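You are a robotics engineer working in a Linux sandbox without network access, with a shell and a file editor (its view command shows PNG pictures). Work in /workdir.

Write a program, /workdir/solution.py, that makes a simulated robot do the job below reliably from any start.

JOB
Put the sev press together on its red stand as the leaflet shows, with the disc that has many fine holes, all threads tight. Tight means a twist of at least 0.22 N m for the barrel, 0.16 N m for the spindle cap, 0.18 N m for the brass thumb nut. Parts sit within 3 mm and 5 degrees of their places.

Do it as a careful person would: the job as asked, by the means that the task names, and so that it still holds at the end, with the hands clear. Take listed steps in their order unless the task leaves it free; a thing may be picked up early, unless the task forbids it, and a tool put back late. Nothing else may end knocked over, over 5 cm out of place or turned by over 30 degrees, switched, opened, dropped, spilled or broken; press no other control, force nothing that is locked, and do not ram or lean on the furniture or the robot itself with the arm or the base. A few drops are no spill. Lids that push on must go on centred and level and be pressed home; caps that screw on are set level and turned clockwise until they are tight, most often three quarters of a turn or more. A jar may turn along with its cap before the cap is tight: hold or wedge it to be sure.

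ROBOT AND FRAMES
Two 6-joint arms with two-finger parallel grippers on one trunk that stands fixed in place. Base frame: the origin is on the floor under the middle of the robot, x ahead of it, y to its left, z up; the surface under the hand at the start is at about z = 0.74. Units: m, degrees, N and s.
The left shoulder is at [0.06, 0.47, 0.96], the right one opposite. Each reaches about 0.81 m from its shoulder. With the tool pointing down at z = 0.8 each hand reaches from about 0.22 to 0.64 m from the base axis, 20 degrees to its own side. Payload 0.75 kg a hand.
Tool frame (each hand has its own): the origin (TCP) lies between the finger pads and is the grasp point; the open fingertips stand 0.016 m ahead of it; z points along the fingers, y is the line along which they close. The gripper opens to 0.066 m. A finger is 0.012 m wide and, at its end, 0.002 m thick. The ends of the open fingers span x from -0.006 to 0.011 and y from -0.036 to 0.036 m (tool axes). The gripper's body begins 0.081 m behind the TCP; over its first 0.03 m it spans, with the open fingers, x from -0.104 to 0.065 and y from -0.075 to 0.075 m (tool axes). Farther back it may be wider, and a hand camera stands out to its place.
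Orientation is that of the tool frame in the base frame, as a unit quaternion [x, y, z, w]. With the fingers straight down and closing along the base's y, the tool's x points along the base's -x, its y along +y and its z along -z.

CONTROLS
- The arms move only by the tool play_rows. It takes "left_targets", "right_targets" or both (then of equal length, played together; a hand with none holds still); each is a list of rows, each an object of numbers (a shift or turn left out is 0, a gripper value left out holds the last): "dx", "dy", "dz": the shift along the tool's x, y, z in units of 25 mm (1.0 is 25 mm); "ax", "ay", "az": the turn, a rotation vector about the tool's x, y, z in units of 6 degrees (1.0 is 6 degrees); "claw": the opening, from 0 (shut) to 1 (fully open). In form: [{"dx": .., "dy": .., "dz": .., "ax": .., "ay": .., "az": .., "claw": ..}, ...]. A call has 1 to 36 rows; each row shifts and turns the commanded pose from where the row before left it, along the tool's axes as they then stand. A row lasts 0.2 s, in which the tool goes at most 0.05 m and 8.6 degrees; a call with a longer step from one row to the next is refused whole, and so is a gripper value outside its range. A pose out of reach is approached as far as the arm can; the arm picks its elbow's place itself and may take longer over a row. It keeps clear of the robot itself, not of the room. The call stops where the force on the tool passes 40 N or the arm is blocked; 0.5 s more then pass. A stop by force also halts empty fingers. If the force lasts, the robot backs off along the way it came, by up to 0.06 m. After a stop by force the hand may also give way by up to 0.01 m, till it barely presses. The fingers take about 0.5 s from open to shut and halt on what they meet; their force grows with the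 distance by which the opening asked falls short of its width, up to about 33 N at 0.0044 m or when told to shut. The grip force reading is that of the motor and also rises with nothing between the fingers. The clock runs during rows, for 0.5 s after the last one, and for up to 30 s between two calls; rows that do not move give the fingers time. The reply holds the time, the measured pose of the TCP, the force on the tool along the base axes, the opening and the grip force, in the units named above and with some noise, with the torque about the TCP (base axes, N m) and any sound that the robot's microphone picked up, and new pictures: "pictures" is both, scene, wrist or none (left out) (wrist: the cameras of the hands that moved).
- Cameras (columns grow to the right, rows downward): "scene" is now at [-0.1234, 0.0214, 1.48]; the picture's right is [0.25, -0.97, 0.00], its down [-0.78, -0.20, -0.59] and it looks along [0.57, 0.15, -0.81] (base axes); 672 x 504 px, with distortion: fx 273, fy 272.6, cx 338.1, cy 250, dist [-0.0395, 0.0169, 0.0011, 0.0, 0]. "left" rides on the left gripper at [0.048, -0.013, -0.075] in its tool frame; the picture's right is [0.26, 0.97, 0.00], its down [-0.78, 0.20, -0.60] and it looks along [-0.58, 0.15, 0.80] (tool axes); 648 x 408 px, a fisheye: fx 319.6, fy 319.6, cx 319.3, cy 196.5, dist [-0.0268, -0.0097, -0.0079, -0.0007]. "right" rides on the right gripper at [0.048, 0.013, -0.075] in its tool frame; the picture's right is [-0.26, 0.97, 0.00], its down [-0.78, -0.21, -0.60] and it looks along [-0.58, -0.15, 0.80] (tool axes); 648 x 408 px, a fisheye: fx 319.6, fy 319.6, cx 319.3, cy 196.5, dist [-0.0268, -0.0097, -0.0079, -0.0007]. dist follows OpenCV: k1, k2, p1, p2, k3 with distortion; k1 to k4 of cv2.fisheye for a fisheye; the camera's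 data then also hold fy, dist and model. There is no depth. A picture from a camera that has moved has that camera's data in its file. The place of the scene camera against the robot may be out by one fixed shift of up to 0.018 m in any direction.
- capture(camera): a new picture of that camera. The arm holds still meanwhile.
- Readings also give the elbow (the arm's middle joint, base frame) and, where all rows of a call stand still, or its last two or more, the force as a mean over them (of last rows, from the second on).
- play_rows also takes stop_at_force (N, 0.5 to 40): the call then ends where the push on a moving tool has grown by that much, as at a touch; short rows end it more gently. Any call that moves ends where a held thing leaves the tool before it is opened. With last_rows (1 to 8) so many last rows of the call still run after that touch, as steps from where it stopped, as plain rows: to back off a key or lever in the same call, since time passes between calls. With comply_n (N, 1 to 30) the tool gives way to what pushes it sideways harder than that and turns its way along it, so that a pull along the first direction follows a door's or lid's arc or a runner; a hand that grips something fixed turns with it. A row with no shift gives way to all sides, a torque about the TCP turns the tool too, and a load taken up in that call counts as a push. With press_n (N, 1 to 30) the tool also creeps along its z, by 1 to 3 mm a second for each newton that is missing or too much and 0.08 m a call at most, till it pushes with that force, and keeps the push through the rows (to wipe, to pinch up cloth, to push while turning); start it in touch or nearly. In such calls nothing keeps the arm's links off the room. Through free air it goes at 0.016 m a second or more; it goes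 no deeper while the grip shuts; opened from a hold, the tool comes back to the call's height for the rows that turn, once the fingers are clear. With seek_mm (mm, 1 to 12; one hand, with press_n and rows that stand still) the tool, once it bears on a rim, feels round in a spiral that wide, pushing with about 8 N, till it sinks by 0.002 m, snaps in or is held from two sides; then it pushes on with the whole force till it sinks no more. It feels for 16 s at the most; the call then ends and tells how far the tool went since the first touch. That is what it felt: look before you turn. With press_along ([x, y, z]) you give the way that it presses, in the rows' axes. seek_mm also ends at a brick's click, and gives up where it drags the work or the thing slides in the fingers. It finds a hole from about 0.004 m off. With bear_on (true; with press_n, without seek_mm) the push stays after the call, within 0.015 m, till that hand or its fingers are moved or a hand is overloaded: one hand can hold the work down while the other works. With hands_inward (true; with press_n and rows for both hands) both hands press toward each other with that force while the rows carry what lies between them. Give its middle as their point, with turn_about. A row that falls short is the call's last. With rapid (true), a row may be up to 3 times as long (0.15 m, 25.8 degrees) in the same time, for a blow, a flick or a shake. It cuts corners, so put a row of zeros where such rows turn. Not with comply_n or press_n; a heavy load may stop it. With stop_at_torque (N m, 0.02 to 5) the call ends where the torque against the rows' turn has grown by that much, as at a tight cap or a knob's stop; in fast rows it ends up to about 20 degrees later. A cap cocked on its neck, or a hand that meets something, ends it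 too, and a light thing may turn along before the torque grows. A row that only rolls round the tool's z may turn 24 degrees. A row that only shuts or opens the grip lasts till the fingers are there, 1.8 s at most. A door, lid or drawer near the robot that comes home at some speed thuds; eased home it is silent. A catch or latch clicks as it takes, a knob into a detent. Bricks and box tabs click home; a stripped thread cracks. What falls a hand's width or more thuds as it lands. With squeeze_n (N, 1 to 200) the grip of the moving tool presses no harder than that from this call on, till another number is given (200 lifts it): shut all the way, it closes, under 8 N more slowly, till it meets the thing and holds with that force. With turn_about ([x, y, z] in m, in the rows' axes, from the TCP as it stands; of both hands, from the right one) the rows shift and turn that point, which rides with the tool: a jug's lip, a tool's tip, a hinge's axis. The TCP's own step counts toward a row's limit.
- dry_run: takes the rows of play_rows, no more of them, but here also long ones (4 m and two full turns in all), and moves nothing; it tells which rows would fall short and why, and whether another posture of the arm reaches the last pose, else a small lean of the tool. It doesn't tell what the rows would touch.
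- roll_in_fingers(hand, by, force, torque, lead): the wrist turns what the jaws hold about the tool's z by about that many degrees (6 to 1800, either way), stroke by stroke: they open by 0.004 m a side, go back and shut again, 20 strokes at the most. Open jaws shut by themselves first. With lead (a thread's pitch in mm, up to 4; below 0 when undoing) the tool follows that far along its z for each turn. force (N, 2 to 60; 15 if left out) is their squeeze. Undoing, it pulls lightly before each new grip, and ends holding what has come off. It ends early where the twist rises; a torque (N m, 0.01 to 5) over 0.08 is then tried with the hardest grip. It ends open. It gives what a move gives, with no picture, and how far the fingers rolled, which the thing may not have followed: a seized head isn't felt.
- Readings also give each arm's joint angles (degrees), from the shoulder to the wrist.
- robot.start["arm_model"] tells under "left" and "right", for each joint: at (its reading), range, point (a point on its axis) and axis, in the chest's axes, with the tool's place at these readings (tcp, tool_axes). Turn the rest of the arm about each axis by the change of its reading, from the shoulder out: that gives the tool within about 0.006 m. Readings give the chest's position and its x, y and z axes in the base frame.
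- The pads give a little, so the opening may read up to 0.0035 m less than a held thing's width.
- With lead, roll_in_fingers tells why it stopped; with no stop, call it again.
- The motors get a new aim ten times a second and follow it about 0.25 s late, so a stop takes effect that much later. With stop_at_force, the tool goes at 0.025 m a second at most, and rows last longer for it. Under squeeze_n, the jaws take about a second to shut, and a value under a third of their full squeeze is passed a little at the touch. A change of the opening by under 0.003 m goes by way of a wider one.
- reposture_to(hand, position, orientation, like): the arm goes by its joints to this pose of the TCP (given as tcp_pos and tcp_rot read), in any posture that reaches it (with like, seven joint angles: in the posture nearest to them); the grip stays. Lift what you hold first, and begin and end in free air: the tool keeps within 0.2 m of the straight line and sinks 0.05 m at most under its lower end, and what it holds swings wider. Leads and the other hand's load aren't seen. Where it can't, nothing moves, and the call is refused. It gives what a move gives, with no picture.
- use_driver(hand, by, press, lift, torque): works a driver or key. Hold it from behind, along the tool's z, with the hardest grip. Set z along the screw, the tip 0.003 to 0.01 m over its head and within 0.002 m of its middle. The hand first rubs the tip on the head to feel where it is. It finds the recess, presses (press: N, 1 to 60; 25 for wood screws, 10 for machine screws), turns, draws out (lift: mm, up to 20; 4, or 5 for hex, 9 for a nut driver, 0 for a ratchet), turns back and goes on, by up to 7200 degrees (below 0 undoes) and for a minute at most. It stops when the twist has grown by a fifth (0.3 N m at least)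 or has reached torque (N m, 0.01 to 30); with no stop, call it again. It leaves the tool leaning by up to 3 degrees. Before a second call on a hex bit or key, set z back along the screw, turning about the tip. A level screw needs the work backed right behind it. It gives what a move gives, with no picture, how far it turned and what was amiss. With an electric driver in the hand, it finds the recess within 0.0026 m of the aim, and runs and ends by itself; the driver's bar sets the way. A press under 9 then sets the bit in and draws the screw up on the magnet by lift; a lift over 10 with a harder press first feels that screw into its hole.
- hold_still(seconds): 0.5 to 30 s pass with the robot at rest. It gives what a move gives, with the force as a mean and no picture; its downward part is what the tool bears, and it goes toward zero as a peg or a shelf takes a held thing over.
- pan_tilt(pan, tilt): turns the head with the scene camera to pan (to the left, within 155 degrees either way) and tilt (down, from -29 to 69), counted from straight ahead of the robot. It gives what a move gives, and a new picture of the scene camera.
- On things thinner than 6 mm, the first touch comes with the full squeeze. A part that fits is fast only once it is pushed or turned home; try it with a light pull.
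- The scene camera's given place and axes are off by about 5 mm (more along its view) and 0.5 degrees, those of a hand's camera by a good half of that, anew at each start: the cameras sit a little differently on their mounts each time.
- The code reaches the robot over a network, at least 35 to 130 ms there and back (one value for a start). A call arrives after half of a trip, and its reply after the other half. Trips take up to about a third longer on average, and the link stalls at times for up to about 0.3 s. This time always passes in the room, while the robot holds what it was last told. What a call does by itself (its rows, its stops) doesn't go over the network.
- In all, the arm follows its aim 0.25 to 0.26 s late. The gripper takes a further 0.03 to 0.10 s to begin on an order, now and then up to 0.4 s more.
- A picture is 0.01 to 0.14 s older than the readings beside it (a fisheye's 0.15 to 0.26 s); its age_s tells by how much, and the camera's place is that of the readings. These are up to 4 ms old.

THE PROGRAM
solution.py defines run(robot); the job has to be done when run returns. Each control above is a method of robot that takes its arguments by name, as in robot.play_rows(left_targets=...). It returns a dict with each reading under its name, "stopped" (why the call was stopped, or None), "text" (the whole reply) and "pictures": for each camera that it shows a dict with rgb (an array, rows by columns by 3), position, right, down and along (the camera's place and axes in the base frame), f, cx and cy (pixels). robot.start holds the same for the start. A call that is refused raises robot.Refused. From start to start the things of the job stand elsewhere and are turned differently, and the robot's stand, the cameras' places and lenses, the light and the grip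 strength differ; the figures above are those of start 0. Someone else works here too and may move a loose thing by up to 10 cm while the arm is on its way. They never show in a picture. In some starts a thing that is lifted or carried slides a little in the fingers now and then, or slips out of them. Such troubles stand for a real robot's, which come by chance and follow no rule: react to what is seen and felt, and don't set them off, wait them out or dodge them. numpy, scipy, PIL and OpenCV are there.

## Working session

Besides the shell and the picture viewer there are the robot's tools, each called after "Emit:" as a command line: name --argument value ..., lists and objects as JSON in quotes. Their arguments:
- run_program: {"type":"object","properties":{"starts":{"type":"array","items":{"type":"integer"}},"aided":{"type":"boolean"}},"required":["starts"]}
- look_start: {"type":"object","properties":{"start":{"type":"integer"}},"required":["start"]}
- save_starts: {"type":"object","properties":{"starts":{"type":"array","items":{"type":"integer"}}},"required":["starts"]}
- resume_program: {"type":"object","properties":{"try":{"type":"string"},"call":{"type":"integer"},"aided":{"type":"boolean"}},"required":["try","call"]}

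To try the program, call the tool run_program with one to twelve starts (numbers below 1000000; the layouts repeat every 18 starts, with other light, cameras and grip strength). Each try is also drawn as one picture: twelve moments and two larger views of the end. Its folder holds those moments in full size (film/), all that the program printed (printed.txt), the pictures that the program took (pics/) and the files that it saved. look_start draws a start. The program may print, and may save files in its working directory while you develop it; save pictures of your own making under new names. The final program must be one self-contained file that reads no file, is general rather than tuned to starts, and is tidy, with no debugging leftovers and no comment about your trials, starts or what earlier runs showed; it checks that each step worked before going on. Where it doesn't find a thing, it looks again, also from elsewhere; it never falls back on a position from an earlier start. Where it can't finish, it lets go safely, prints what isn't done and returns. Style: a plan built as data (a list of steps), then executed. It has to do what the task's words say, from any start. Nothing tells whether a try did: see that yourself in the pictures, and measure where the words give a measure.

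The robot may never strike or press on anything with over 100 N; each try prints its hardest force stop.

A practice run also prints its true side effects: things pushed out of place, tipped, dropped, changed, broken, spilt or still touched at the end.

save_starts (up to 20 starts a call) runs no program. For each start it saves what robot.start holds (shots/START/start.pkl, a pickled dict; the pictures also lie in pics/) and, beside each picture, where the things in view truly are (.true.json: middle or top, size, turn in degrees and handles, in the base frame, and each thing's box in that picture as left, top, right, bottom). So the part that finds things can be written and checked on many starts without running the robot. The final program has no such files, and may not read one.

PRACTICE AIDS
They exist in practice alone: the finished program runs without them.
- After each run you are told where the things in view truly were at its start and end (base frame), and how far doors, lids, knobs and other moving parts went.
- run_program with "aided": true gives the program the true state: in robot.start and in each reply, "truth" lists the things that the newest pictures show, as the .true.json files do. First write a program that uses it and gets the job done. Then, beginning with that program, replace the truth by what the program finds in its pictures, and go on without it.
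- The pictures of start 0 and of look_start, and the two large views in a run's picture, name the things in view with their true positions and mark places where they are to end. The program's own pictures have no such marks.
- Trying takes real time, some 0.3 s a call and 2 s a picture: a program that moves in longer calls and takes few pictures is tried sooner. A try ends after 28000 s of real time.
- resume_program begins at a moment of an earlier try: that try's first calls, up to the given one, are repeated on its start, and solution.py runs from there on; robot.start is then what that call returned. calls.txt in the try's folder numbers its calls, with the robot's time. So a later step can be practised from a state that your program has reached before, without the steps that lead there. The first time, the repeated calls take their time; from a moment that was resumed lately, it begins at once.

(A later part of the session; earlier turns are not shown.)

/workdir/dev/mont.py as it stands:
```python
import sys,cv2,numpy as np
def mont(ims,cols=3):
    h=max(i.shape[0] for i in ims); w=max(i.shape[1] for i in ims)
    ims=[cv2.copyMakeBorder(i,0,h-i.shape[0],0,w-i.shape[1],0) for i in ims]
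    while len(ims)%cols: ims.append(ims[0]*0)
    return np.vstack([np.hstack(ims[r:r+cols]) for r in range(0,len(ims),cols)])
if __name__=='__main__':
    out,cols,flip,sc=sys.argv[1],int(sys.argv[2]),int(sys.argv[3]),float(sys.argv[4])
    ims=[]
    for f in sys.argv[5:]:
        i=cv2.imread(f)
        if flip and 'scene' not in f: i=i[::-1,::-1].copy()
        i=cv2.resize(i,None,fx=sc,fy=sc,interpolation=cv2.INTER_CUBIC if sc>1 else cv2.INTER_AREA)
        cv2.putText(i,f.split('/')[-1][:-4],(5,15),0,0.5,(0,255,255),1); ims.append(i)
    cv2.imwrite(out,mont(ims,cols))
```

```bash
cd /workdir && cat dev/common.py dev/L.py dev/dims3.py; cut -c1-220 runs/015_start23/log.txt | head -190
```

```text
NAMES={'stand':'press stand','pan':'catch pan','ring':'six-sided ring','disc':'fine-holed disc','barrel':'barrel','piston':'piston','cap':'spindle cap','handle':'cross handle','nut':'brass thumb nut','leaflet':'leaflet','grey tray':'grey tray','green tray':'green tray','slit':'slit disc','star':'star disc'}
def tpose(truth,k):
    t=[t for t in truth if t['name']==NAMES[k]]
    if not t: return None
    t=t[0]; P=shift(*t['centre'][:2],t['foot_top_z'][0])@turn(Z,t['yaw'])
    if k=='pan': P=P@shift(y=.0235)
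    return P
def draw(view,items,sc=2,crop=None,text=None,others=()):
    im=cv2.resize(np.clip(view.rgb,0,255).astype(np.uint8)[:,:,::-1],None,fx=sc,fy=sc,interpolation=cv2.INTER_CUBIC)
    C=[]
    for shape,pose in items:
        o=view.outline(shape,pose,others)
        if not o: C.append(view.project(pose[:3,3])[None]); continue
        view.match(o,3); C.append(o.pixels)
        for p,off,w in zip(o.pixels,o.misses,o.strengths):
            cv2.circle(im,tuple((((p+.5)*sc-.5)*16).astype(int)),14,(0,255,0) if abs(off)<1 and w>0.03 else (255,0,255),-1,cv2.LINE_AA,4)
    if crop:
        c=C[0]; c=(c.min(0)+c.max(0))/2*sc
        im=cv2.getRectSubPix(im,crop,tuple(map(float,np.clip(c.round(),0,np.array(im.shape[1::-1])-1))))
    im=im[::-1,::-1].copy() if view.fisheye else im
    if text: cv2.putText(im,text,(3,13),0,0.45,(0,0,0),3); cv2.putText(im,text,(3,13),0,0.45,(0,255,255),1)
    return im
def ps(P): return 'None' if P is None else '(%.1f %.1f %.1f y%.1f l%.1f)'%(*(P[:3,3]*1e3),heading(P[:3,0]),lean(P))
def ds(a,b):
    if a is None or b is None: return 'None'
    e=between(a,b); return '[%.1f %.1f %.1f | %.1f %.1f %.1f]'%(*(e[:3]*1e3),*(e[3:]/DEG))
def support(views,shape,pose,others=()): return sighting(views,shape,pose,others).share
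"""dev: load the sources as one module"""
import glob,sys,types,pickle,json,time
sys.path.insert(0,'/workdir/dev')
for _f in sorted(glob.glob('/workdir/src/[0-9]_*.py')): exec(compile(open(_f).read(),_f,'exec'))
from mont import mont
np.set_printoptions(precision=4, suppress=True, linewidth=200)
exec(open('/workdir/dev/common.py').read())
def loadview(r):
    v=View(dict(r['shot'],rgb=cv2.imdecode(r['shot']['rgb'],1))); v.rec=r; v.n=r['n']
    if 'place' in r: v.place=r['place']
    if 'mount' in r:
        v.riders=[(fingers(round(r['width']/MM,1)),inv(r['mount']))]
        if r['load']: v.riders.append((SHAPES[r['load']],inv(r['mount'])@r['hold']))
    return v
def recs(run): return [r for r in pickle.load(open(f'/workdir/runs/{run}/views.pkl','rb')) if 'place' in r]
"""tune dimensions on noted items"""
exec(open('/workdir/dev/L.py').read())
def cases(name,runs,lo=0,hi=1e9,maxn=30):
    out=[]
    for run in runs:
        for r in recs(run):
            ps_=[p for k,p in r.get('items',[]) if k==name]
            if ps_ and lo<=r['n']<=hi: out.append((r,ps_[0]))
    out=out[::max(1,len(out)//maxn)]
    res=[]
    for r,p in out:
        v=loadview(r); v.riders=v.riders[:1] if r['load']==name else v.riders
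        o={}
        for k,q in r['items']:
            if k!=name: o.setdefault(k,q)
        res.append((v,p,[(SHAPES[k],q) for k,q in o.items()]))
    return res
def score(C,shape,lee=slack(5,1.0,0.1,15)):
    return np.array([sighting([v],shape,fit([v],shape,p,lee,(4,2),o),o).share for v,p,o in C])
def tune(C,make,x,steps=(1,.5,.25)):
    x=dict(x); best=score(C,make(**x)).mean(); print('start %.3f'%best)
    for st in steps:
        for k in x:
            for sg in (1,-1):
                ok=False
                while True:
                    y=dict(x); y[k]+=sg*st
                    try: s=score(C,make(**y)).mean()
                    except Exception: break
                    if s>best+5e-4: best,x,ok=s,y,True
                    else: break
                if ok: break
        print('%.3f'%best,x,flush=True)
    print(np.sort(score(C,make(**x))).round(2)); return x
38 102s CAL True [array([ 0. , -0. , -0.1, -0.2,  0.6,  5.5]), array([ 0.5,  0.1, -0.3, -0.6, -0.1,  7.3])] [-1.3 0.4 -0.2 | 0.0 -0.0 0.0]
38 102s MARK cal0
61 150s seek disc 11 36 0.95/34 (-360.5 -106.4 20.2 y88.9 l0.0) true (-281.0 -110.0 18.0 y-3.0 t0)
61 150s seek spare disc 11 36 0.94/23 (-204.2 -113.6 19.9 y90.4 l0.0) true (-204.0 -113.0 18.0 y-3.0 t0)
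61 150s seek other spare disc 11 36 0.93/21 (-282.2 -110.0 20.1 y88.8 l0.0) true (-359.0 -106.0 18.0 y-3.0 t0)
61 150s seek ring 11 36 0.78/80 (144.4 -37.3 3.8 y120.3 l0.0) true (144.0 -38.0 4.0 y0.0 t0)
61 150s seek barrel 11 36 0.67/32 (262.7 142.7 -1.0 y84.7 l0.0) true (263.0 142.0 0.0 y105.0 t0)
61 150s seek cap 11 36 0.77/78 (392.1 5.9 0.4 y92.0 l0.0) true (392.0 5.0 0.0 y-61.0 t0)
61 150s seek handle 11 36 0.63/47 (296.7 -65.6 4.1 y104.3 l0.0) true (295.0 -64.0 4.0 y-76.0 t0)
61 150s seek pan 11 36 0.70/82 (-347.6 25.9 6.4 y92.9 l0.0) true (-348.4 28.5 4.0 y-106.0 t0)
61 150s seek piston 11 36 0.77/38 (223.7 -31.1 3.7 y90.7 l0.0) true (224.0 -33.0 4.0 y0.0 t0)
61 150s seek nut 11 36 0.79/16 (0.5 -107.4 0.1 y85.5 l0.0) true (2.0 -109.0 0.0 y42.0 t0)
61 150s SURVEY [] stand[0.0 0.0 0.0  leaflet[5.8 -2.0 2.3  green tray[2.2 2.6 2.3  grey tray[3.1 1.5 -0.4  disc[-0.0 1.2 2.1  spare disc[6.5 156.5 2.2  other spare disc[-7.5 -154.8 1.9  ring[0.7 -0.4 -0.2  barrel[0.7 0.3
61 150s MARK cal
65 189s press 2 0.77/429 [0.2 0.1 0.0 | -0.0 0.0 0.1] true (427.0 194.0 740.0 y-90.0 l0.0)
69 204s seek pan 2 1 0.67/69 (-345.7 27.8 5.6 y163.7 l0.0) true (-348.4 28.5 4.0 y-106.0 t0)
69 204s PICK left pan tilt (0, 1) eff 0.01 open 32 (452.8 540.3 745.5 y73.9 l0.0)
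71 211s confirm pan 0.50 [0.9 2.2 -0.2 | -0.0 0.0 11.4]
73 213s confirm pan 0.57 [0.2 -0.0 -0.1 | 0.0 0.0 9.7]
81 221s advance left 1.2 [0.6 0.5 1.2 | 0.1 0.6 0.0] P 5.0 
86 226s PRINT Trouble: the fingers missed the pan; trying again.
93 241s press 2 0.76/465 [0.1 0.2 0.0 | 0.0 -0.0 0.0] true (427.0 194.0 740.0 y-90.0 l0.0)
97 256s seek pan 2 1 0.81/114 (-347.8 29.0 5.7 y-105.6 l0.0) true (-348.4 28.5 4.0 y-106.0 t0)
97 256s PICK left pan tilt (0, 0) eff 0.19 open 32 (454.0 542.6 745.6 y164.6 l0.0)
99 265s confirm pan 0.74 [1.0 0.1 -0.1 | -0.0 -0.0 -0.3]
101 267s confirm pan 0.65 [-0.2 -0.3 -2.2 | 0.0 -0.0 -0.1]
107 273s advance left 1.4 [0.2 0.6 1.4 | -0.1 0.2 0.0] P 6.3 
112 278s inhand pan [0.1 0.4 -0.9 | -0.3 -0.3 -0.4] 0.89 (-347.3 29.2 31.7 y-105.4 l0.6) true (-348.4 27.5 30.0 y-106.0 t1) w 0.0171
115 287s inhand pan [0.4 -0.1 -0.1 | 0.0 0.0 0.1] 0.68 (-4.6 -105.0 88.4 y-0.0 l1.4) true (-4.0 -104.5 88.0 y0.0 t1) w 0.017
115 287s press 1 0.82/24 [0.3 0.2 0.0 | 0.0 0.0 -0.0] true (427.0 194.0 740.0 y-90.0 l0.0)
117 290s inhand pan [-0.0 -0.1 -0.1 | 0.0 -0.0 0.0] 0.67 (-0.2 -103.6 26.8 y-0.2 l0.3) true (1.0 -102.5 27.0 y0.0 t0) w 0.017
117 290s press 1 0.69/97 [-0.0 0.0 0.0 | 0.0 0.0 -0.0] true (427.0 194.0 740.0 y-90.0 l0.0)
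119 294s inhand pan [0.0 0.1 -0.1 | -0.0 -0.0 -0.1] 0.60 (-0.2 -83.3 26.9 y0.2 l0.3) true (1.0 -82.5 27.0 y0.0 t0) w 0.017
119 294s press 1 0.76/95 [0.0 0.0 0.0 | -0.0 -0.0 -0.0] true (427.0 194.0 740.0 y-90.0 l0.0)
121 296s inhand pan [0.0 -0.0 -0.1 | -0.0 -0.0 0.0] 0.61 (-1.2 -58.4 27.2 y0.0 l0.2) true (0.0 -57.5 26.0 y0.0 t1) w 0.017
121 296s press 1 0.83/94 [-0.1 0.3 0.0 | 0.0 -0.0 -0.0] true (427.0 194.0 740.0 y-90.0 l0.0)
123 298s inhand pan [-1.4 0.1 -0.0 | 0.0 0.0 -0.2] 0.63 (-0.1 -26.9 28.1 y-0.2 l0.2) true (0.0 -27.5 27.0 y0.0 t1) w 0.017
123 298s press 1 0.80/119 [-0.1 -0.3 0.0 | -0.0 0.0 -0.1] true (427.0 194.0 740.0 y-90.0 l0.0)
125 300s inhand pan [0.0 -1.0 -3.5 | 0.4 -2.5 0.7] 0.71 (1.5 -4.1 30.8 y-0.8 l2.7) true (1.0 -4.5 27.0 y0.0 t0) w 0.017
125 300s press 1 0.81/161 [-0.3 -0.1 0.0 | 0.0 0.0 -0.1] true (427.0 194.0 740.0 y-90.0 l0.0)
134 309s advance left 0.8 [0.1 -0.4 0.8 | 0.1 0.2 -0.1] P 8.4 (0.0 1.5 8.0 y0.0 t0)
141 324s press 2 0.88/496 [0.1 0.1 0.0 | 0.0 0.0 0.1] true (427.0 194.0 740.0 y-90.0 l0.0)
141 324s INSPECT pan True 0.78 (0.2 1.2 7.5 y0.2 l0.0) true (1.0 1.5 8.0 y0.0 t0)
141 324s MARK pan
145 336s seek ring 2 1 0.64/60 (143.8 -37.1 2.9 y120.2 l0.0) true (144.0 -38.0 4.0 y0.0 t0)
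145 336s PICK left ring tilt (0, 0) eff 0.05 open 66 (388.7 51.1 742.7 y30.1 l0.0)
147 342s confirm ring 0.74 [-0.9 0.3 0.6 | 0.0 -0.0 -0.3]
149 345s confirm ring 0.63 [0.1 0.0 0.3 | 0.0 -0.0 0.1]
154 350s advance left 0.3 [-1.2 0.7 0.3 | 0.5 0.5 -0.2] P 5.3 
158 353s inhand ring [-0.1 0.4 -0.1 | -0.0 -0.0 0.2] 0.64 (144.1 -38.1 32.8 y119.8 l0.0) true (144.0 -38.0 33.0 y0.0 t0) w 0.0577
160 358s inhand ring [0.0 -0.1 -0.1 | -0.0 -0.0 -0.1] 0.66 (-1.3 -0.6 97.1 y119.8 l0.3) true (-1.0 0.0 96.0 y0.0 t0) w 0.0577
160 358s press 1 0.86/163 [-0.5 0.0 0.0 | -0.0 -0.0 0.0] true (427.0 194.0 740.0 y-90.0 l0.0)
162 360s inhand ring [0.0 0.0 -0.1 | -0.0 -0.0 -0.1] 0.68 (1.3 0.3 82.4 y119.8 l0.3) true (2.0 0.0 81.0 y0.0 t0) w 0.0577
162 360s press 1 0.84/162 [0.1 0.3 0.0 | -0.0 0.0 0.0] true (427.0 194.0 740.0 y-90.0 l0.0)
179 376s advance left 0.6 [0.8 -0.7 0.6 | 0.1 -0.2 0.0] P 14.3 (1.0 1.0 66.0 y0.0 t0)
186 389s press 2 0.62/386 [0.7 -0.6 0.0 | 0.0 0.0 0.1] true (427.0 194.0 740.0 y-90.0 l0.0)
186 389s INSPECT ring True 0.75 (0.5 0.8 66.0 y120.2 l0.0) true (1.0 1.0 66.0 y0.0 t0)
186 389s MARK ring
190 404s seek disc 2 1 0.86/40 (-281.6 -110.6 20.0 y90.4 l0.0) true (-281.0 -110.0 18.0 y-3.0 t0)
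190 404s PICK left disc tilt (0, 0) eff 0.00 open 63 (315.3 476.0 759.8 y0.4 l0.0)
192 410s confirm disc 0.95 [0.1 -0.2 -1.3 | 0.0 0.0 0.6]
194 412s confirm disc 0.94 [0.0 0.1 0.2 | 0.0 0.0 0.1]
200 418s advance left 0.5 [0.1 0.3 0.5 | -0.3 -0.1 -0.0] P 7.9 
203 421s inhand disc [-0.7 0.6 -0.3 | -0.0 -0.0 0.1] 0.93 (-281.7 -110.8 46.3 y90.8 l0.7) true (-281.0 -110.0 45.0 y-3.0 t1) w 0.0474
205 426s inhand disc [-0.1 0.0 -0.1 | -0.0 -0.0 -0.0] 0.78 (-2.1 2.3 108.1 y60.4 l0.7) true (-2.0 3.0 107.0 y-33.0 t1) w 0.0474
205 426s press 1 0.78/180 [-0.7 0.3 0.0 | -0.0 -0.0 -0.1] true (427.0 194.0 740.0 y-90.0 l0.0)
207 428s inhand disc [0.1 0.0 -0.1 | -0.0 -0.0 0.0] 0.66 (-1.4 -0.3 92.0 y60.1 l0.4) true (-1.0 -1.0 91.0 y-34.0 t1) w 0.0474
207 428s press 1 0.78/208 [-0.2 0.2 0.0 | -0.0 0.0 0.0] true (427.0 194.0 740.0 y-90.0 l0.0)
211 432s advance left 14.8 [0.9 0.2 14.8 | -0.1 -0.1 0.0] P 3.0 (0.0 0.0 84.0 y-34.0 t1)
218 445s press 2 0.71/487 [0.6 -0.7 0.0 | -0.0 0.0 0.1] true (427.0 194.0 740.0 y-90.0 l0.0)
218 445s INSPECT disc True 0.52 (0.2 0.4 70.6 y60.0 l0.0) true (0.0 1.0 70.0 y-33.0 t0)
218 445s MARK disc
223 463s seek barrel 2 1 0.73/39 (262.9 142.8 -0.8 y87.2 l0.0) true (263.0 142.0 0.0 y105.0 t0)
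223 463s PICK right barrel tilt (-30, 0) eff 0.57 open 64 (569.2 -68.3 739.0 y-2.7 l0.0)
225 469s confirm barrel 0.68 [-0.4 0.3 0.4 | -0.0 -0.0 2.0]
227 471s confirm barrel 0.69 [0.3 0.5 0.5 | -0.0 -0.0 -2.6]
233 477s advance left 1.2 [-0.9 -0.4 0.8 | 0.2 0.1 0.2] P 5.1 
237 480s inhand barrel [-0.2 0.0 -0.0 | -0.0 -0.0 0.3] 0.66 (265.6 139.5 19.7 y86.3 l1.3) true (266.0 140.0 19.0 y105.0 t1) w 0.0497
237 480s LAY right barrel (360.0 45.0 743.5 y27.3 l0.0)
239 485s inhand barrel [0.0 0.2 0.1 | 0.0 0.0 -0.1] 0.57 (151.3 -68.0 33.4 y117.6 l0.5) true (151.0 -69.0 33.0 y136.0 t1) w 0.0497
244 490s advance left 0.9 [0.8 0.7 0.9 | 0.3 -0.0 -0.0] P 5.2 (148.0 -66.0 4.0 y136.0 t0)
252 512s seek barrel 2 1 0.54/19 (146.4 -67.4 1.3 y93.9 l1.2) true (148.0 -66.0 4.0 y136.0 t0)
252 512s PICK left barrel tilt (0, 0) eff 0.00 open 64 (358.7 47.8 741.1 y4.0 l1.2)
254 518s confirm barrel 0.44 [0.4 -0.6 0.3 | -0.0 -0.0 -5.9]
256 520s confirm barrel 0.46 [0.4 1.4 -0.3 | 0.0 0.0 -0.6]
262 526s advance left 3.2 [0.7 -0.9 3.2 | 0.0 -0.1 -0.0] P 4.7 
267 530s inhand barrel [-2.2 0.8 -2.3 | -0.8 -1.7 -1.1] 0.55 (143.3 -65.6 24.9 y88.3 l0.7) true (145.0 -66.0 25.0 y136.0 t0) w 0.0496
270 541s inhand barrel [0.4 -0.0 -0.3 | -0.0 -0.0 0.2] 0.48 (0.4 -2.6 103.3 y-103.4 l0.9) true (-1.0 -2.0 102.0 y-56.0 t1) w 0.0496
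270 541s press 1 0.79/192 [-0.2 -0.3 -0.0 | 0.0 0.0 -0.2] true (427.0 194.0 740.0 y-90.0 l0.0)
272 543s inhand barrel [0.1 -0.0 -0.1 | 0.0 0.0 0.2] 0.46 (-0.2 -0.3 91.8 y-103.1 l0.2) true (-1.0 0.0 91.0 y-55.0 t0) w 0.0496
272 543s press 1 0.75/181 [0.1 -0.2 0.0 | -0.0 -0.0 -0.1] true (427.0 194.0 740.0 y-90.0 l0.0)
281 551s advance left 6.8 [1.1 -0.9 6.8 | -0.4 -0.4 0.1] P 21.4 (1.0 0.0 78.0 y-56.0 t0)
282 554s twist 60 False (0.6 -0.2 78.3 y-162.9 l0.4) P 8.5 Tz 0.06 true (1.0 1.0 78.0 y-116.0 t0) (427.0 194.0 740.0 y-90.0 l0.0)
283 560s twist 60 False (-0.5 -0.2 77.7 y137.3 l0.1) P 10.6 Tz 0.09 true (1.0 1.0 78.0 y-176.0 t0) (427.0 194.0 740.0 y-90.0 l0.0)
284 563s twist 60 False (-1.1 1.0 77.4 y77.0 l0.3) P 10.5 Tz -0.05 true (1.0 1.0 77.0 y124.0 t0) (427.0 194.0 740.0 y-90.0 l0.0)
285 566s twist 60 False (-1.3 1.4 77.5 y17.1 l0.5) P -2.6 Tz 0.05 true (0.0 0.0 77.0 y64.0 t0) (427.0 194.0 740.0 y-90.0 l0.0)
286 570s twist 49 False (-0.1 1.2 77.0 y-31.6 l0.1) P -4.2 Tz 0.06 true (1.0 0.0 77.0 y15.0 t0) (427.0 194.0 740.0 y-90.0 l0.0)
290 580s press 1 0.67/235 [-0.2 -0.0 0.0 | 0.0 0.0 -0.1] true (427.0 194.0 740.0 y-90.0 l0.0)
295 588s twist 59 False (0.1 -0.2 76.8 y-162.7 l0.3) P 2.4 Tz 0.04 true (0.0 0.0 77.0 y-44.0 t0) (427.0 194.0 740.0 y-90.0 l0.0)
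296 592s twist 60 False (-0.6 -0.2 76.7 y137.3 l0.2) P 4.1 Tz 0.03 true (0.0 0.0 76.0 y-104.0 t1) (427.0 194.0 740.0 y-90.0 l0.0)
297 595s twist 60 False (-0.9 0.6 76.4 y77.4 l0.5) P 4.3 Tz 0.14 true (1.0 1.0 76.0 y-164.0 t1) (427.0 194.0 740.0 y-90.0 l0.0)
298 598s twist 60 False (-0.3 0.6 75.9 y17.6 l0.1) P -6.7 Tz 0.1 true (1.0 0.0 76.0 y137.0 t1) (427.0 194.0 740.0 y-90.0 l0.0)
299 600s twist 49 False (-0.1 0.8 75.9 y-31.7 l0.2) P -6.5 Tz 0.15 true (1.0 0.0 75.0 y87.0 t1) (427.0 194.0 740.0 y-90.0 l0.0)
303 611s press 1 0.65/245 [0.1 -0.1 0.0 | 0.0 -0.0 -0.1] true (427.0 194.0 740.0 y-90.0 l0.0)
305 616s twist 60 False (0.1 -0.5 75.8 y-163.1 l0.4) P 5.1 Tz 0.04 true (0.0 0.0 75.0 y28.0 t0) (427.0 194.0 740.0 y-90.0 l0.0)
306 619s twist 60 False (-0.7 -0.7 75.6 y137.1 l0.2) P 4.8 Tz 0.04 true (0.0 0.0 75.0 y-32.0 t1) (427.0 194.0 740.0 y-90.0 l0.0)
307 622s twist 60 False (-0.6 0.6 75.4 y76.9 l0.5) P 4.7 Tz 0.08 true (1.0 1.0 74.0 y-92.0 t1) (427.0 194.0 740.0 y-90.0 l0.0)
308 625s twist 60 False (-0.2 0.9 75.1 y17.0 l0.2) P -5.5 Tz 0.1 true (1.0 0.0 74.0 y-152.0 t1) (427.0 194.0 740.0 y-90.0 l0.0)
309 628s twist 49 False (0.1 0.7 74.7 y-31.7 l0.1) P -4.7 Tz 0.1 true (1.0 0.0 74.0 y159.0 t1) (427.0 194.0 740.0 y-90.0 l0.0)
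313 639s press 1 0.61/245 [-0.1 -0.1 0.0 | 0.0 -0.0 -0.0] true (427.0 194.0 740.0 y-90.0 l0.0)
315 643s twist 60 False (0.2 -0.3 74.7 y-162.9 l0.3) P 6.1 Tz 0.02 true (0.0 0.0 73.0 y101.0 t0) (427.0 194.0 740.0 y-90.0 l0.0)
316 647s twist 60 False (-0.7 -1.0 74.5 y137.1 l0.2) P 4.8 Tz 0.0 true (0.0 0.0 73.0 y41.0 t1) (427.0 194.0 740.0 y-90.0 l0.0)
317 650s twist 60 False (-0.5 0.6 74.6 y77.3 l0.5) P 2.7 Tz 0.09 true (1.0 1.0 73.0 y-19.0 t1) (427.0 194.0 740.0 y-90.0 l0.0)
318 654s   stopped: stopped in row 12 (left hand): the torque grew by the amount asked; the commanded pose is now the measured one
318 654s twist 52 True (0.3 0.2 73.9 y25.3 l0.2) P -0.3 Tz -0.13 true (1.0 0.0 72.0 y-69.0 t1) (427.0 194.0 740.0 y-90.0 l0.0)
319 655s   stopped: stopped in row 3 (left hand): the torque grew by the amount asked; the commanded pose is now the measured one
319 655s twist 2 True (0.2 -0.1 73.8 y23.5 l0.3) P -0.5 Tz -0.08 true (1.0 0.0 72.0 y-69.0 t1) (427.0 194.0 740.0 y-91.0 l0.0)
326 667s press 2 0.62/260 [0.6 0.4 0.0 | 0.0 -0.0 0.1] true (427.0 194.0 740.0 y-91.0 l0.0)
326 667s INSPECT barrel False 0.74 (-2.9 0.9 71.0 y21.6 l2.2) true (0.0 0.0 72.0 y-69.0 t0)
326 667s PRINT The barrel doesn't sit right; trying again.
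332 683s press 2 0.57/605 [-0.1 0.1 0.0 | 0.0 -0.0 -0.1] true (427.0 194.0 740.0 y-91.0 l0.0)
336 697s seek barrel 2 1 0.72/29 (0.7 -1.7 72.5 y89.6 l0.0) true (0.0 0.0 72.0 y-69.0 t0)
336 697s PICK left barrel tilt (0, 0) eff 0.00 open 64 (424.4 193.5 812.3 y-0.7 l0.0)
338 703s confirm barrel 0.60 [-1.1 0.7 -0.2 | -0.0 0.0 0.5]
340 705s confirm barrel 0.81 [0.9 -0.0 1.0 | 0.0 -0.0 -2.1]
346 711s advance left 2.2 [1.2 -0.8 2.2 | 0.3 -0.3 -0.2] P 4.0 
350 715s inhand barrel [0.7 0.5 -0.2 | 0.0 -0.0 -0.3] 0.54 (-2.9 -5.7 95.0 y88.3 l1.3) true (-1.0 -2.0 93.0 y-68.0 t1) w 0.0492
352 723s inhand barrel [0.4 0.3 -0.1 | -0.0 0.0 -0.1] 0.43 (1.8 -1.3 107.5 y-130.9 l0.5) true (-1.0 -1.0 105.0 y72.0 t2) w 0.0492
352 723s press 1 0.58/185 [0.1 -0.2 0.0 | 0.0 0.0 -0.2] true (427.0 194.0 740.0 y-91.0 l0.0)
354 727s inhand barrel [0.0 -0.1 -0.2 | -0.0 0.0 0.3] 0.44 (0.8 -0.4 92.9 y-131.4 l0.3) true (-2.0 -1.0 90.0 y72.0 t2) w 0.0492
354 727s press 1 0.62/177 [-0.2 -0.1 0.0 | 0.0 0.0 -0.1] true (427.0 194.0 740.0 y-91.0 l0.0)
363 737s advance left 7.3 [-0.0 -1.6 7.3 | -0.5 -0.6 0.1] P 12.9 (-1.0 -1.0 76.0 y73.0 t3)
364 741s twist 60 False (-0.3 -0.7 78.9 y169.4 l0.4) P 6.3 Tz 0.11 true (-5.1 2.9 72.0 y15.0 t10) (427.0 194.0 740.0 y-91.0 l0.0)
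365 746s twist 60 False (-0.5 3.7 79.1 y109.7 l0.5) P 10.7 Tz 0.23 true (0.9 8.0 73.0 y-44.0 t9) (427.0 194.0 740.0 y-91.0 l0.0)
366 750s twist 60 False (-0.5 -0.1 78.6 y49.8 l0.1) P -6.0 Tz 0.05 true (5.0 2.1 73.0 y-104.0 t9) (427.0 194.0 740.0 y-91.0 l0.0)
367 753s twist 60 False (-0.4 1.3 78.6 y-10.0 l0.3) P -5.0 Tz 0.17 true (4.0 -1.9 73.0 y-164.0 t8) (427.0 194.0 740.0 y-91.0 l0.0)
368 756s twist 54 False (1.0 -0.2 78.6 y-63.9 l0.5) P -7.0 Tz 0.07 true (1.1 -6.0 73.0 y142.0 t9) (427.0 194.0 740.0 y-91.0 l0.0)
372 766s press 1 0.49/234 [0.0 0.0 -0.0 | 0.0 -0.0 -0.1] true (427.0 194.0 740.0 y-91.0 l0.0)
376 775s twist 59 False (0.4 -1.3 78.7 y169.5 l0.3) P 4.4 Tz 0.1 true (-3.0 -2.1 74.0 y105.0 t5) (427.0 194.0 740.0 y-91.0 l0.0)
377 778s twist 60 False (-3.1 0.0 79.1 y109.8 l0.7) P 6.6 Tz 0.19 true (-5.0 1.9 75.0 y45.0 t5) (427.0 194.0 740.0 y-91.0 l0.0)
378 781s twist 60 False (-1.9 2.7 78.8 y49.7 l0.4) P 5.3 Tz 0.1 true (-0.1 6.0 75.0 y-14.0 t4) (427.0 194.0 740.0 y-91.0 l0.0)
379 785s twist 60 False (-0.2 0.9 78.8 y-10.5 l0.3) P -6.3 Tz 0.04 true (3.0 2.1 76.0 y-74.0 t3) (427.0 194.0 740.0 y-91.0 l0.0)
380 788s twist 54 False (1.3 1.0 79.0 y-64.1 l0.6) P -6.8 Tz 0.03 true (4.0 -0.9 76.0 y-128.0 t3) (427.0 194.0 740.0 y-91.0 l0.0)
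384 799s press 1 0.61/240 [0.2 -0.9 0.0 | 0.0 -0.0 0.0] true (427.0 194.0 740.0 y-91.0 l0.0)
391 809s twist 60 False (1.2 -1.0 79.3 y169.2 l0.4) P 5.7 Tz 0.06 true (0.0 0.0 72.0 y171.0 t8) (427.0 194.0 740.0 y-91.0 l0.0)
392 810s   stopped: stopped in row 4 (left hand): the torque grew by the amount asked; the commanded pose is now the measured one
392 810s twist 12 True (-1.1 0.3 79.7 y157.1 l0.3) P -0.3 Tz -0.02 true (-1.0 1.0 73.0 y160.0 t7) (427.0 194.0 740.0 y-91.0 l0.0)
393 812s   stopped: stopped in row 3 (left hand): the torque grew by the amount asked; the commanded pose is now the measured one
393 812s twist 2 True (-0.3 -0.2 79.7 y154.7 l0.2) P -0.9 Tz -0.01 true (-1.0 -0.0 73.0 y160.0 t7) (427.0 194.0 740.0 y-91.0 l0.0)
400 828s press 2 0.59/282 [0.6 0.8 -0.0 | -0.0 -0.0 0.0] true (427.0 194.0 740.0 y-91.0 l0.0)
400 828s INSPECT barrel False 0.73 (0.7 -3.7 75.9 y149.4 l6.8) true (-1.0 1.0 72.0 y161.0 t8)
400 828s PRINT The barrel doesn't sit right; trying again.
406 844s press 2 0.53/622 [-0.5 0.4 0.0 | -0.0 -0.0 0.1] true (427.0 194.0 740.0 y-91.0 l0.0)
410 858s seek barrel 2 1 0.76/30 (-0.8 -0.4 72.5 y79.5 l5.1) true (-1.0 1.0 72.0 y161.0 t8)
410 858s PICK left barrel tilt (0, 0) eff 0.00 open 64 (425.9 195.1 812.3 y-11.1 l5.1)
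412 864s confirm barrel 0.57 [-2.1 1.1 0.5 | -0.0 -0.0 -1.0]
414 866s confirm barrel 0.68 [0.1 -0.7 2.7 | -0.0 0.0 3.1]
420 872s advance left -0.1 [-0.2 0.1 -0.1 | 0.1 0.3 -0.3] P 3.4 
423 874s inhand barrel [-0.9 0.1 0.1 | 0.0 0.0 -0.1] 0.52 (-3.8 -4.9 97.2 y81.6 l5.9) true (-3.0 -1.1 94.0 y161.0 t7) w 0.0496
425 881s inhand barrel [0.1 -0.0 -0.1 | -0.0 -0.0 0.3] 0.40 (-0.6 0.6 108.3 y-170.6 l0.4) true (-0.0 2.0 108.0 y-91.0 t2) w 0.0496
425 881s press 1 0.59/182 [-0.3 0.2 0.0 | -0.0 0.0 -0.0] true (427.0 194.0 740.0 y-91.0 l0.0)
427 885s inhand barrel [-0.0 0.0 -0.0 | -0.0 0.0 0.1] 0.41 (-0.0 -0.7 91.4 y-169.9 l0.3) true (1.0 1.0 91.0 y-90.0 t2) w 0.0496
427 885s press 1 0.61/180 [-0.2 -0.2 0.0 | 0.0 -0.0 -0.1] true (427.0 194.0 740.0 y-91.0 l0.0)
444 902s advance left 5.3 [1.9 -1.1 5.3 | -0.7 -0.5 -0.0] P 13.8 (2.0 2.0 78.0 y-91.0 t1)
445 907s   stopped: stopped in row 11 (left hand): the torque grew by the amount asked; the commanded pose is now the measured one
445 907s twist 50 True (-1.6 0.8 75.4 y140.3 l0.2) P -1.1 Tz 0.05 true (-2.0 1.0 75.0 y-134.0 t3) (427.0 193.0 740.0 y-91.0 l0.0)
446 908s   stopped: stopped in row 3 (left hand): the torque grew by the amount asked; the commanded pose is now the measured one
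446 908s twist 1 True (-0.7 1.1 76.6 y138.9 l0.3) P -0.3 Tz -0.02 true (-1.0 1.0 76.0 y-135.0 t3) (427.0 193.0 740.0 y-91.0 l0.0)
453 924s press 2 0.66/273 [-0.0 -0.4 0.0 | 0.0 -0.0 0.1] true (427.0 193.0 740.0 y-91.0 l0.0)
453 924s INSPECT barrel False 0.76 (-2.9 1.2 71.3 y136.9 l2.3) true (0.0 0.0 72.0 y-129.0 t0)
453 924s PRINT The barrel doesn't sit right; trying again.
453 924s FINAL pan(0.4 1.5 8.0 y0.0 t0) ring(0.0 0.0 66.0 y-60.0 t0) disc(-0.0 1.0 70.0 y-93.0 t0) barrel(0.0 0.0 72.0 y-129.0 t0) piston(223.5 -29.1 4.0 y1.0 t0) cap(390.9 11.8 0.0 y-60.0 t0) handle(295.1 -58.9 4.0 y-75
453 924s CPU {'travel': 2, 'calibrate': 12, 'put_down': 0, 'review': 5, 'seek': 49, 'survey': 42, 'close_views': 2, 'find_press': 27, 'way_in': 6, 'grips': 4, 'confirm': 2, 'advance': 1, 'pick': 5, 'check_load': 6, 'insp
453 924s Traceback (most recent call last):
  File "solution.py", line 1788, in run
    try: body(SPY)
         ~~~~^^^^^
  File "solution.py", line 1846, in run
    try: _run(robot)
         ~~~~^^^^^^^
  File "solution.py", line 1694, in run
    fitter.carry_out(step)
    ~~~~~~~~~~~~~~~~^^^^^^
  File "solution.py", line 1809, in g
    try: r=f(s,*a,**k)
           ~^^^^^^^^^^
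  File "solution.py", line 1647, in carry_out
    print(f"The {step.part} doesn't sit right; trying again.")
    ~~~~~^^^^^^^^^^^^^^^^^^^^^^^^^^^^^^^^^^^^^^^^^^^^^^^^^^^^^
  File "solution.py", line 1824, in print
```

```bash
cd /workdir && cat dev/fake.py | head -150; grep -n "press_n" -r dev/*.py | head
```

```text
"""fake.py LAYOUT [seed] [trouble rate]: crude stand-in robot that runs solution.py offline, to catch program errors"""
import os,runpy
__name__='x'
exec(open('/workdir/dev/mock.py').read())
COL=dict(red=(170,50,50),steel=(200,200,205),dark=(50,50,58),brass=(190,150,50),wood=(175,115,85),paper=(225,220,215),green=(60,130,105),grey=(120,122,135),finger=(35,38,45),unseen=(35,38,45))
SEAT={s.part:s for s in PLAN}
class Fake:
    class Refused(Exception): pass
    def __init__(s,n,seed,rate):
        c=cell(n); s.c=c; s.P=c.places; s.rng=np.random.default_rng(seed); s.rate=rate; s.t=0; s.st=st=c.robot.start; s.on=[]; s.turned={}
        if 'green tray' not in s.P:
            g=s.P['green tray']=shift(z=-.018)@s.P['disc']@shift(y=.072)
        s.P.setdefault('other spare disc',s.P['disc']@shift(-.078)); s.P.setdefault('leaflet',shift(.72,.15,TABLE)@turn(Z,-90))
        s.A={a.side:dict(ch=a.chain,q=a.joints(),aim=a.joints(),fr=a.friction,w=.066,m=a.mount,load=None,F=0.) for a in c.arms}
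        s.start=dict(st,**s.read()); s.start['pictures']=st['pictures']
    def tool(s,a): return a['ch'].pose(a['q'])
    def read(s,stopped=None,**k):
        o=dict(stopped=stopped,time_s=s.t,**k)
        for h,a in s.A.items():
            if stopped: a['aim']=a['q']
            T=s.tool(a); j=np.zeros(7); j[JOINTS]=a['q']/DEG
            o.update({h+'_tcp_pos':T[:3,3],h+'_tcp_rot':Rotation.from_matrix(T[:3,:3]).as_quat(),h+'_contact_force':Z*(3+a['F']),h+'_torque':Z*0,h+'_width':a['w'],h+'_joint angles':j})
        o['truth']=[dict(name=NAMES[{'spare disc':'slit','other spare disc':'star'}.get(k,k)],centre=(p@shift(y=-.0235*(k=='pan')))[:3,3],foot_top_z=[p[2,3]],yaw=heading(p[:3,0]),tilt=round(lean(p))) for k,p in s.P.items()]
        return o
    def shot(s,cam,place):
        sh=dict(s.st['pictures'][cam],position=place[:3,3],right=place[:3,0],down=place[:3,1],along=place[:3,2]); H,W=sh['rgb'].shape[:2]
        if not hasattr(s,cam):
            K=np.array([[sh['f'],0,sh['cx']],[0,sh['fy'],sh['cy']],[0,0,1]]); uv=np.dstack(np.indices((H,W))[::-1]).reshape(-1,1,2).astype(float)
            r=np.c_[(cv2.fisheye if cam!='scene' else cv2).undistortPoints(uv,K,np.array(sh['dist'],float))[:,0],np.ones(H*W)]; setattr(s,cam,r/norm(r,axis=1)[:,None])
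        eye=place[:3,3]; rays=getattr(s,cam)@place[:3,:3].T; D=np.where(rays[:,2]<-.01,(TABLE-eye[2])/np.minimum(rays[:,2],-.01),5); C=np.tile((165.,172,158),(H*W,1))
        for shape,p in [(SHAPES[k],p) for k,p in s.P.items()]+[(fingers(round(a['w']/MM,1)),s.tool(a)) for a in s.A.values()]:
            e=moved(inv(p),eye)
            for so in shape:
                d=moved(p,so.corners)-eye; d/=norm(d,axis=1)[:,None]; m=d.mean(0)/norm(d.mean(0)); i=np.nonzero(rays@m>=(d@m).min()-1e-3)[0]; r=rays[i]@p[:3,:3]
                lo,hi=((b-e)/r for b in (so.corners.min(0),so.corners.max(0))); k=np.minimum(lo,hi).max(1)<np.maximum(lo,hi).min(1); i,r=i[k],r[k]
                if not len(i): continue
                t=so.depth(e,r); k=t<D[i]; D[i[k]]=t[k]; C[i[k]]=COL[so.stuff]
                if p is s.P['disc']:
                    q=(e+r[k]*t[k,None])[:,:2]; C[i[k][(norm(q%.005-.0025,axis=1)<.0011)&(norm(q,axis=1)<.018)]]*=.3
        Q=(rays*D[:,None]).reshape(H,W,3); n=np.cross(np.gradient(Q,axis=0),np.gradient(Q,axis=1)); n/=norm(n,axis=2)[...,None]+1e-15
        sh['rgb']=np.clip(cv2.GaussianBlur(C.reshape(H,W,3)*cv2.medianBlur((.7+.3*n@(.3,.3,.9)).astype(np.float32),5)[...,None],(0,0),.6),0,255).astype(np.uint8); return s.read(pictures={cam:sh})
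    def capture(s,camera): return s.shot(camera,s.tool(s.A[camera])@s.A[camera]['m'])
    def pan_tilt(s,pan,tilt): return s.shot('scene',shift(*s.st['pictures']['scene']['position'])@turn(Z,pan-90)@turn(X,-90-tilt))
    def hold_still(s,seconds): return s.read()
    def rel(s,k): return inv(s.P['stand']@shift(z=SEAT[k].seat*MM))@s.P[k]
    def at(s,k): return k in SEAT and norm(s.rel(k)[:2,3])<.003 and lean(s.P[k])<8 and k!='pan'
    def fall(s,k,tumble=False):
        p=s.P[k]
        if s.at(k):
            if k not in s.on: s.on.append(k)
            if not SEAT[k].twist: s.P[k]=s.P['stand']@shift(z=SEAT[k].seat*MM)@turn(Z,heading(s.rel(k)[:3,0]))
            return
        tip=s.rng.choice([0,*PARTS[k].falls]) if tumble else min([0,*PARTS[k].falls],key=lambda t:abs(t-lean(p))-25*(t==0)); m=middle(k,p)
        while tumble and s.c.clearance(np.r_[m[:2],TABLE+.03][None],[k,'green tray','grey tray'])<extent(k)[1].max() : m=m+s.rng.normal(0,.01,3)
        s.P[k]=shift(*m[:2],s.c.floors(m[None])[0] if k!='pan' else TABLE+.004+.004*(norm(s.rel(k)[:2,3])<.05))@turn(Z,heading(p[:3,0]))@next(rests(k,[tip]))
    def play_rows(s,left_targets=None,right_targets=None,**o):
        a=s.A['left' if left_targets else 'right']; rows=left_targets or right_targets; assert 0<len(rows)<=36; s.t+=.5+.2*len(rows)
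        for r in rows:
            v=np.array([r.get(k,0.) for k in ('dx','dy','dz','ax','ay','az')])*np.repeat([.025,6*DEG],3)
            if norm(v[:3])>.05 or norm(v[3:])>8.6*DEG: raise s.Refused('long row')
            a['aim']=a['ch'].joints(a['ch'].pose(a['aim'])@nudged(np.eye(4),v),a['aim']); lo,hi=a['fr'](a['q']); a['q']=np.clip(a['q'],a['aim']-hi,a['aim']-lo); k=a['load']; a['F']=0.
            if k:
                old=s.P[k]; s.P[k]=s.tool(a)@a['hold']
                if s.at(k):
                    full=SEAT[k].turns*360; z=.002*(full-s.turned.get(k,0))/360-s.rel(k)[2,3]
                    if z>-.0015 and full: s.turned[k]=max(0,s.turned.get(k,0)-between(old,s.P[k])[5]/DEG)
                    if z>-1e-4: a['q']=a['ch'].joints(shift(z=z)@s.tool(a),a['q']); s.P[k]=s.tool(a)@a['hold']; a['F']=4+z*1e4
                    if full and s.turned.get(k,0)>full: s.turned[k]=full; return s.read('torque')
                elif s.rng.random()<s.rate/40: s.fall(k,True); a['load']=None; a['w']=0.; print('FAKE drop',k,ps(s.P[k])); return s.read('the held thing left the tool')
            if 'claw' in r:
                w=r['claw']*.066
                if k and w>a['w']: s.fall(k); a['load']=None
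                if not a['load']:
                    T=s.tool(a); line=moved(T@PINCH,np.linspace(-1,1,133)[:,None]*Y*a['w']/2); a['w']=w
                    for k in PARTS if w==0 else []:
                        hit=np.nonzero(np.min([so.distance(moved(inv(s.P[k]),line+T[:3,2]*z)) for so in SHAPES[k] for z in (0,.002)],0)<.001)[0]
                        if len(hit): a.update(load=k,hold=inv(T)@s.P[k],w=norm(line[hit[-1]]-line[hit[0]])-.002)
        if s.rng.random()<s.rate/40 and not any(a['load'] for a in s.A.values()):
            k=s.rng.choice([k for k in [*SEAT,'stand'] if k not in s.on and k!='disc' and not(k in('pan','stand') and norm(s.rel('pan')[:2,3])<.05)] or ['leaflet']); p=nudged(s.P[k],np.r_[s.rng.normal(0,.04,2),0,0,0,s.rng.normal(0,.1)])
            if s.c.clearance(moved(p,part_points(k))+.002*Z,[k])>0: s.P[k]=p; print('FAKE move',k)
        return s.read()
a=[*map(float,sys.argv[1:]),0,0]; R=Fake(int(a[0]),int(a[1]),a[2]); d=f'/workdir/runs/fake{int(a[0])}'; os.system(f'rm -rf {d}; mkdir -p {d}'); os.chdir(d)
runpy.run_path('/workdir/solution.py')['run'](R); print('fake',a[0],'cpu %.0f'%time.process_time(),s_:=' '.join(k+ps(R.rel(k)) for k in SEAT if norm(R.rel(k)[:3,3])>.003))
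```

```bash
cd /workdir && grep -n "twist\|INSPECT\|PRINT\|stopped" runs/015_start24/log.txt | cut -c1-200 | tail -32; ls start0 start0/pics; ls /tmp/*.png | head -30; ls *.png
```

```text
36:107 260s INSPECT pan False 0.70 (-1.6 4.3 7.6 y0.3 l0.0) true (-0.8 5.2 8.0 y0.0 t0)
37:107 260s PRINT The pan doesn't sit right; trying again.
46:141 307s INSPECT pan False 0.58 (0.5 4.1 7.8 y0.3 l0.0) true (1.9 4.3 8.0 y0.0 t0)
47:141 307s PRINT The pan doesn't sit right; trying again.
56:176 357s INSPECT pan False 0.76 (-2.1 3.9 7.4 y0.6 l0.0) true (-1.6 3.8 8.0 y1.0 t0)
57:176 357s PRINT The pan doesn't sit right; trying again.
start0:
pics

start0/pics:
000_left.json
000_left.png
000_right.json
000_right.png
000_scene.json
000_scene.png
/tmp/above.png
/tmp/lay.png
/tmp/s.pngls: cannot access '*.png': No such file or directory
```

```bash
cd /workdir && sed -n 14,60p runs/015_start24/log.txt | cut -c1-200; grep -n "twist\|INSPECT\|PRINT\|stopped" runs/015_start33/log.txt | cut -c1-200 | tail -16
```

```text
59 139s MARK cal
63 178s press 2 0.84/423 [-0.1 -0.1 0.0 | -0.0 -0.0 0.1] true (484.0 169.0 740.0 y-117.0 l0.0)
67 198s seek pan 2 1 0.74/91 (-217.2 -115.7 4.5 y-125.7 l0.0) true (-217.0 -115.9 4.0 y-125.0 t0)
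67 198s PICK left pan tilt (0, 0) eff 0.28 open 32 (478.4 418.4 744.5 y117.8 l0.0)
70 209s confirm pan 0.72 [0.7 0.9 0.6 | -0.0 0.0 0.2]
72 211s confirm pan 0.70 [-0.1 0.0 -0.0 | -0.0 0.0 0.1]
77 215s advance left 1.6 [-0.5 0.4 1.6 | -0.1 0.1 -0.0] P 5.1 
82 220s inhand pan [0.3 0.5 -0.0 | -0.0 -0.0 -0.3] 0.75 (-218.5 -116.4 33.5 y-125.0 l0.6) true (-217.4 -117.2 31.0 y-125.0 t1) w 0.0169
84 228s inhand pan [-0.1 -0.3 0.1 | -0.0 -0.0 0.1] 0.84 (-1.7 -104.4 85.1 y0.1 l0.6) true (-1.3 -104.0 82.0 y0.0 t1) w 0.0169
84 228s press 1 0.78/27 [0.3 -0.1 -0.0 | -0.0 0.0 -0.0] true (484.0 169.0 740.0 y-117.0 l0.0)
86 231s inhand pan [-0.0 -0.2 0.1 | 0.0 0.0 0.2] 0.67 (-0.5 -105.1 20.7 y-0.2 l0.4) true (0.1 -104.4 18.0 y0.0 t1) w 0.0169
86 231s press 1 0.77/93 [-0.0 -0.2 0.0 | 0.0 -0.0 -0.0] true (484.0 169.0 740.0 y-117.0 l0.0)
88 233s inhand pan [0.1 0.0 -0.0 | 0.0 0.0 -0.0] 0.71 (-0.5 -83.5 19.6 y-0.0 l0.2) true (0.4 -82.9 17.0 y0.0 t0) w 0.0169
88 233s press 1 0.67/101 [0.1 -0.3 0.0 | 0.0 -0.0 -0.1] true (484.0 169.0 740.0 y-117.0 l0.0)
90 235s inhand pan [0.0 0.1 0.0 | -0.0 0.0 -0.1] 0.77 (0.4 -57.3 19.8 y-0.1 l0.4) true (0.2 -56.1 18.0 y0.0 t0) w 0.0169
90 235s press 1 0.68/76 [-0.0 -0.2 0.0 | -0.0 -0.0 -0.0] true (484.0 169.0 740.0 y-117.0 l0.0)
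92 238s inhand pan [-0.0 -0.0 -0.0 | 0.0 0.0 0.0] 0.65 (-1.3 -28.7 18.4 y0.1 l0.3) true (-1.0 -27.5 17.0 y0.0 t0) w 0.0169
92 238s press 1 0.80/115 [0.1 -0.1 0.0 | 0.0 -0.0 -0.0] true (484.0 169.0 740.0 y-117.0 l0.0)
94 240s inhand pan [0.2 -0.1 0.5 | -0.0 0.6 -0.0] 0.74 (1.4 -4.3 19.2 y0.1 l0.8) true (2.0 -2.4 18.0 y0.0 t0) w 0.0169
94 240s press 1 0.72/167 [0.4 0.7 0.0 | -0.0 0.0 -0.1] true (484.0 169.0 740.0 y-117.0 l0.0)
100 245s advance left 1.3 [1.5 -0.7 1.3 | 0.0 -0.2 -0.1] P 6.0 (-0.3 4.3 7.0 y0.0 t1)
107 260s press 2 0.86/490 [-0.6 -0.2 0.0 | -0.0 -0.0 0.1] true (484.0 169.0 740.0 y-117.0 l0.0)
107 260s INSPECT pan False 0.70 (-1.6 4.3 7.6 y0.3 l0.0) true (-0.8 5.2 8.0 y0.0 t0)
107 260s PRINT The pan doesn't sit right; trying again.
113 273s press 2 0.86/420 [-0.1 0.5 0.0 | -0.0 -0.0 0.0] true (484.0 169.0 740.0 y-117.0 l0.0)
113 273s PICK left pan tilt (-10, 0) eff 0.05 open 32 (489.8 171.3 747.5 y-116.2 l0.0)
115 276s confirm pan 0.69 [0.2 1.1 0.1 | -0.0 0.0 0.5]
117 278s confirm pan 0.48 [-1.5 -3.0 0.5 | -0.0 -0.0 -1.9]
123 284s advance left 1.3 [0.1 -0.3 1.4 | -0.3 -0.6 0.0] P 5.5 
126 286s inhand pan [0.1 0.1 0.1 | 0.0 0.0 -0.8] 0.50 (0.4 2.2 10.4 y-0.5 l0.5) true (0.2 3.4 10.0 y0.0 t0) w 0.0172
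134 293s advance left 0.0 [0.5 -1.0 0.0 | -0.0 -0.4 0.0] P 4.2 (-0.3 3.4 7.0 y1.0 t1)
141 307s press 2 0.86/445 [0.1 -0.5 0.0 | -0.0 0.0 -0.0] true (484.0 169.0 740.0 y-117.0 l0.0)
141 307s INSPECT pan False 0.58 (0.5 4.1 7.8 y0.3 l0.0) true (1.9 4.3 8.0 y0.0 t0)
141 307s PRINT The pan doesn't sit right; trying again.
147 322s press 2 0.82/409 [-0.3 0.4 0.0 | -0.0 0.0 -0.0] true (484.0 169.0 740.0 y-117.0 l0.0)
147 322s PICK left pan tilt (-10, 0) eff 0.05 open 32 (488.8 169.6 747.7 y-116.2 l0.0)
149 325s confirm pan 0.68 [0.0 0.7 -0.2 | -0.0 -0.0 0.0]
151 327s confirm pan 0.47 [-0.9 -1.4 0.9 | 0.0 0.0 -0.6]
158 333s advance left 1.6 [0.4 -0.7 1.8 | -0.6 0.0 0.0] P 4.6 
162 336s inhand pan [2.0 0.0 -0.3 | -0.2 1.9 -0.2] 0.61 (1.6 -0.6 9.8 y0.2 l2.7) true (1.1 1.6 9.0 y0.0 t0) w 0.0172
169 342s advance left 1.5 [1.0 0.1 1.5 | -0.1 -0.6 0.4] P 6.5 (-1.6 4.7 5.0 y0.0 t3)
176 357s press 2 0.84/469 [0.3 -0.3 0.0 | -0.0 0.0 -0.0] true (484.0 169.0 740.0 y-117.0 l0.0)
176 357s INSPECT pan False 0.76 (-2.1 3.9 7.4 y0.6 l0.0) true (-1.6 3.8 8.0 y1.0 t0)
176 357s PRINT The pan doesn't sit right; trying again.
176 357s FINAL pan(-1.6 3.8 8.0 y1.0 t0) ring(156.5 -117.8 0.0 y10.0 t0) disc(-166.1 -215.9 18.0 y27.0 t0) barrel(197.1 23.0 4.0 y78.0 t0) piston(313.3 32.8 4.0 y35.0 t0) cap(325.3 271.3 0.0 y-117.0 t
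176 357s CPU {'travel': 1, 'calibrate': 11, 'put_down': 0, 'review': 1, 'seek': 41, 'survey': 41, 'close_views': 1, 'find_press': 1, 'way_in': 9, 'grips': 0, 'confirm': 1, 'advance': 0, 'check_load': 
176 357s Traceback (most recent call last):
132:345 729s twist 60 False (1.1 0.4 75.0 y-122.7 l0.1) P 8.5 Tz 0.13 true (0.0 0.0 73.0 y48.0 t0) (362.0 217.0 740.0 y39.0 l0.0)
133:346 730s twist 24 False (1.2 0.2 74.8 y-146.3 l0.3) P 7.3 Tz 0.16 true (0.0 0.0 73.0 y25.0 t0) (362.0 217.0 740.0 y39.0 l0.0)
135:354 746s twist 59 False (-0.1 0.7 75.1 y57.2 l0.1) P -8.3 Tz 0.27 true (0.0 0.0 72.0 y-34.0 t0) (362.0 217.0 740.0 y39.0 l0.0)
136:355 748s   stopped: stopped in row 5 (left hand): the torque grew by the amount asked; the commanded pose is now the measured one
137:355 748s twist 15 True (0.1 -1.1 75.0 y41.8 l0.5) P 1.3 Tz -0.1 true (0.0 0.0 72.0 y-42.0 t0) (363.0 216.0 740.0 y34.0 l0.0)
138:356 749s   stopped: stopped in row 3 (left hand): the torque grew by the amount asked; the commanded pose is now the measured one
139:356 749s twist 2 True (-0.5 -1.1 75.0 y39.9 l0.5) P 0.7 Tz -0.13 true (-0.5 -0.8 72.0 y-40.0 t0) (363.0 217.0 740.0 y33.0 l0.0)
141:363 764s INSPECT barrel True 0.61 (0.5 -0.1 71.0 y40.4 l0.0) true (-0.5 -0.8 72.0 y-40.0 t0)
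164:441 882s INSPECT piston False 0.19 (-0.0 0.0 72.0 y-20.0 l0.0) true (-1.4 -0.3 72.0 y51.0 t0)
165:441 882s PRINT The piston doesn't sit right; trying again.
172:459 938s PRINT Trouble: a part lies where no hand can move it from; trying again.
175:469 970s PRINT Trouble: a part lies where no hand can move it from; trying again.
182:489 1014s PRINT Trouble: the fingers met something before they were round the piston; trying again.
190:510 1077s PRINT Trouble: the piston is no longer where it was; trying again.
197:534 1121s PRINT Trouble: the fingers missed the piston; trying again.
199:534 1121s CPU {'travel': 3, 'calibrate': 12, 'put_down': 0, 'review': 14, 'seek': 71, 'survey': 41, 'close_views': 4, 'find_press': 26, 'way_in': 16, 'grips': 11, 'confirm': 3, 'pick': 7, 'advance
```

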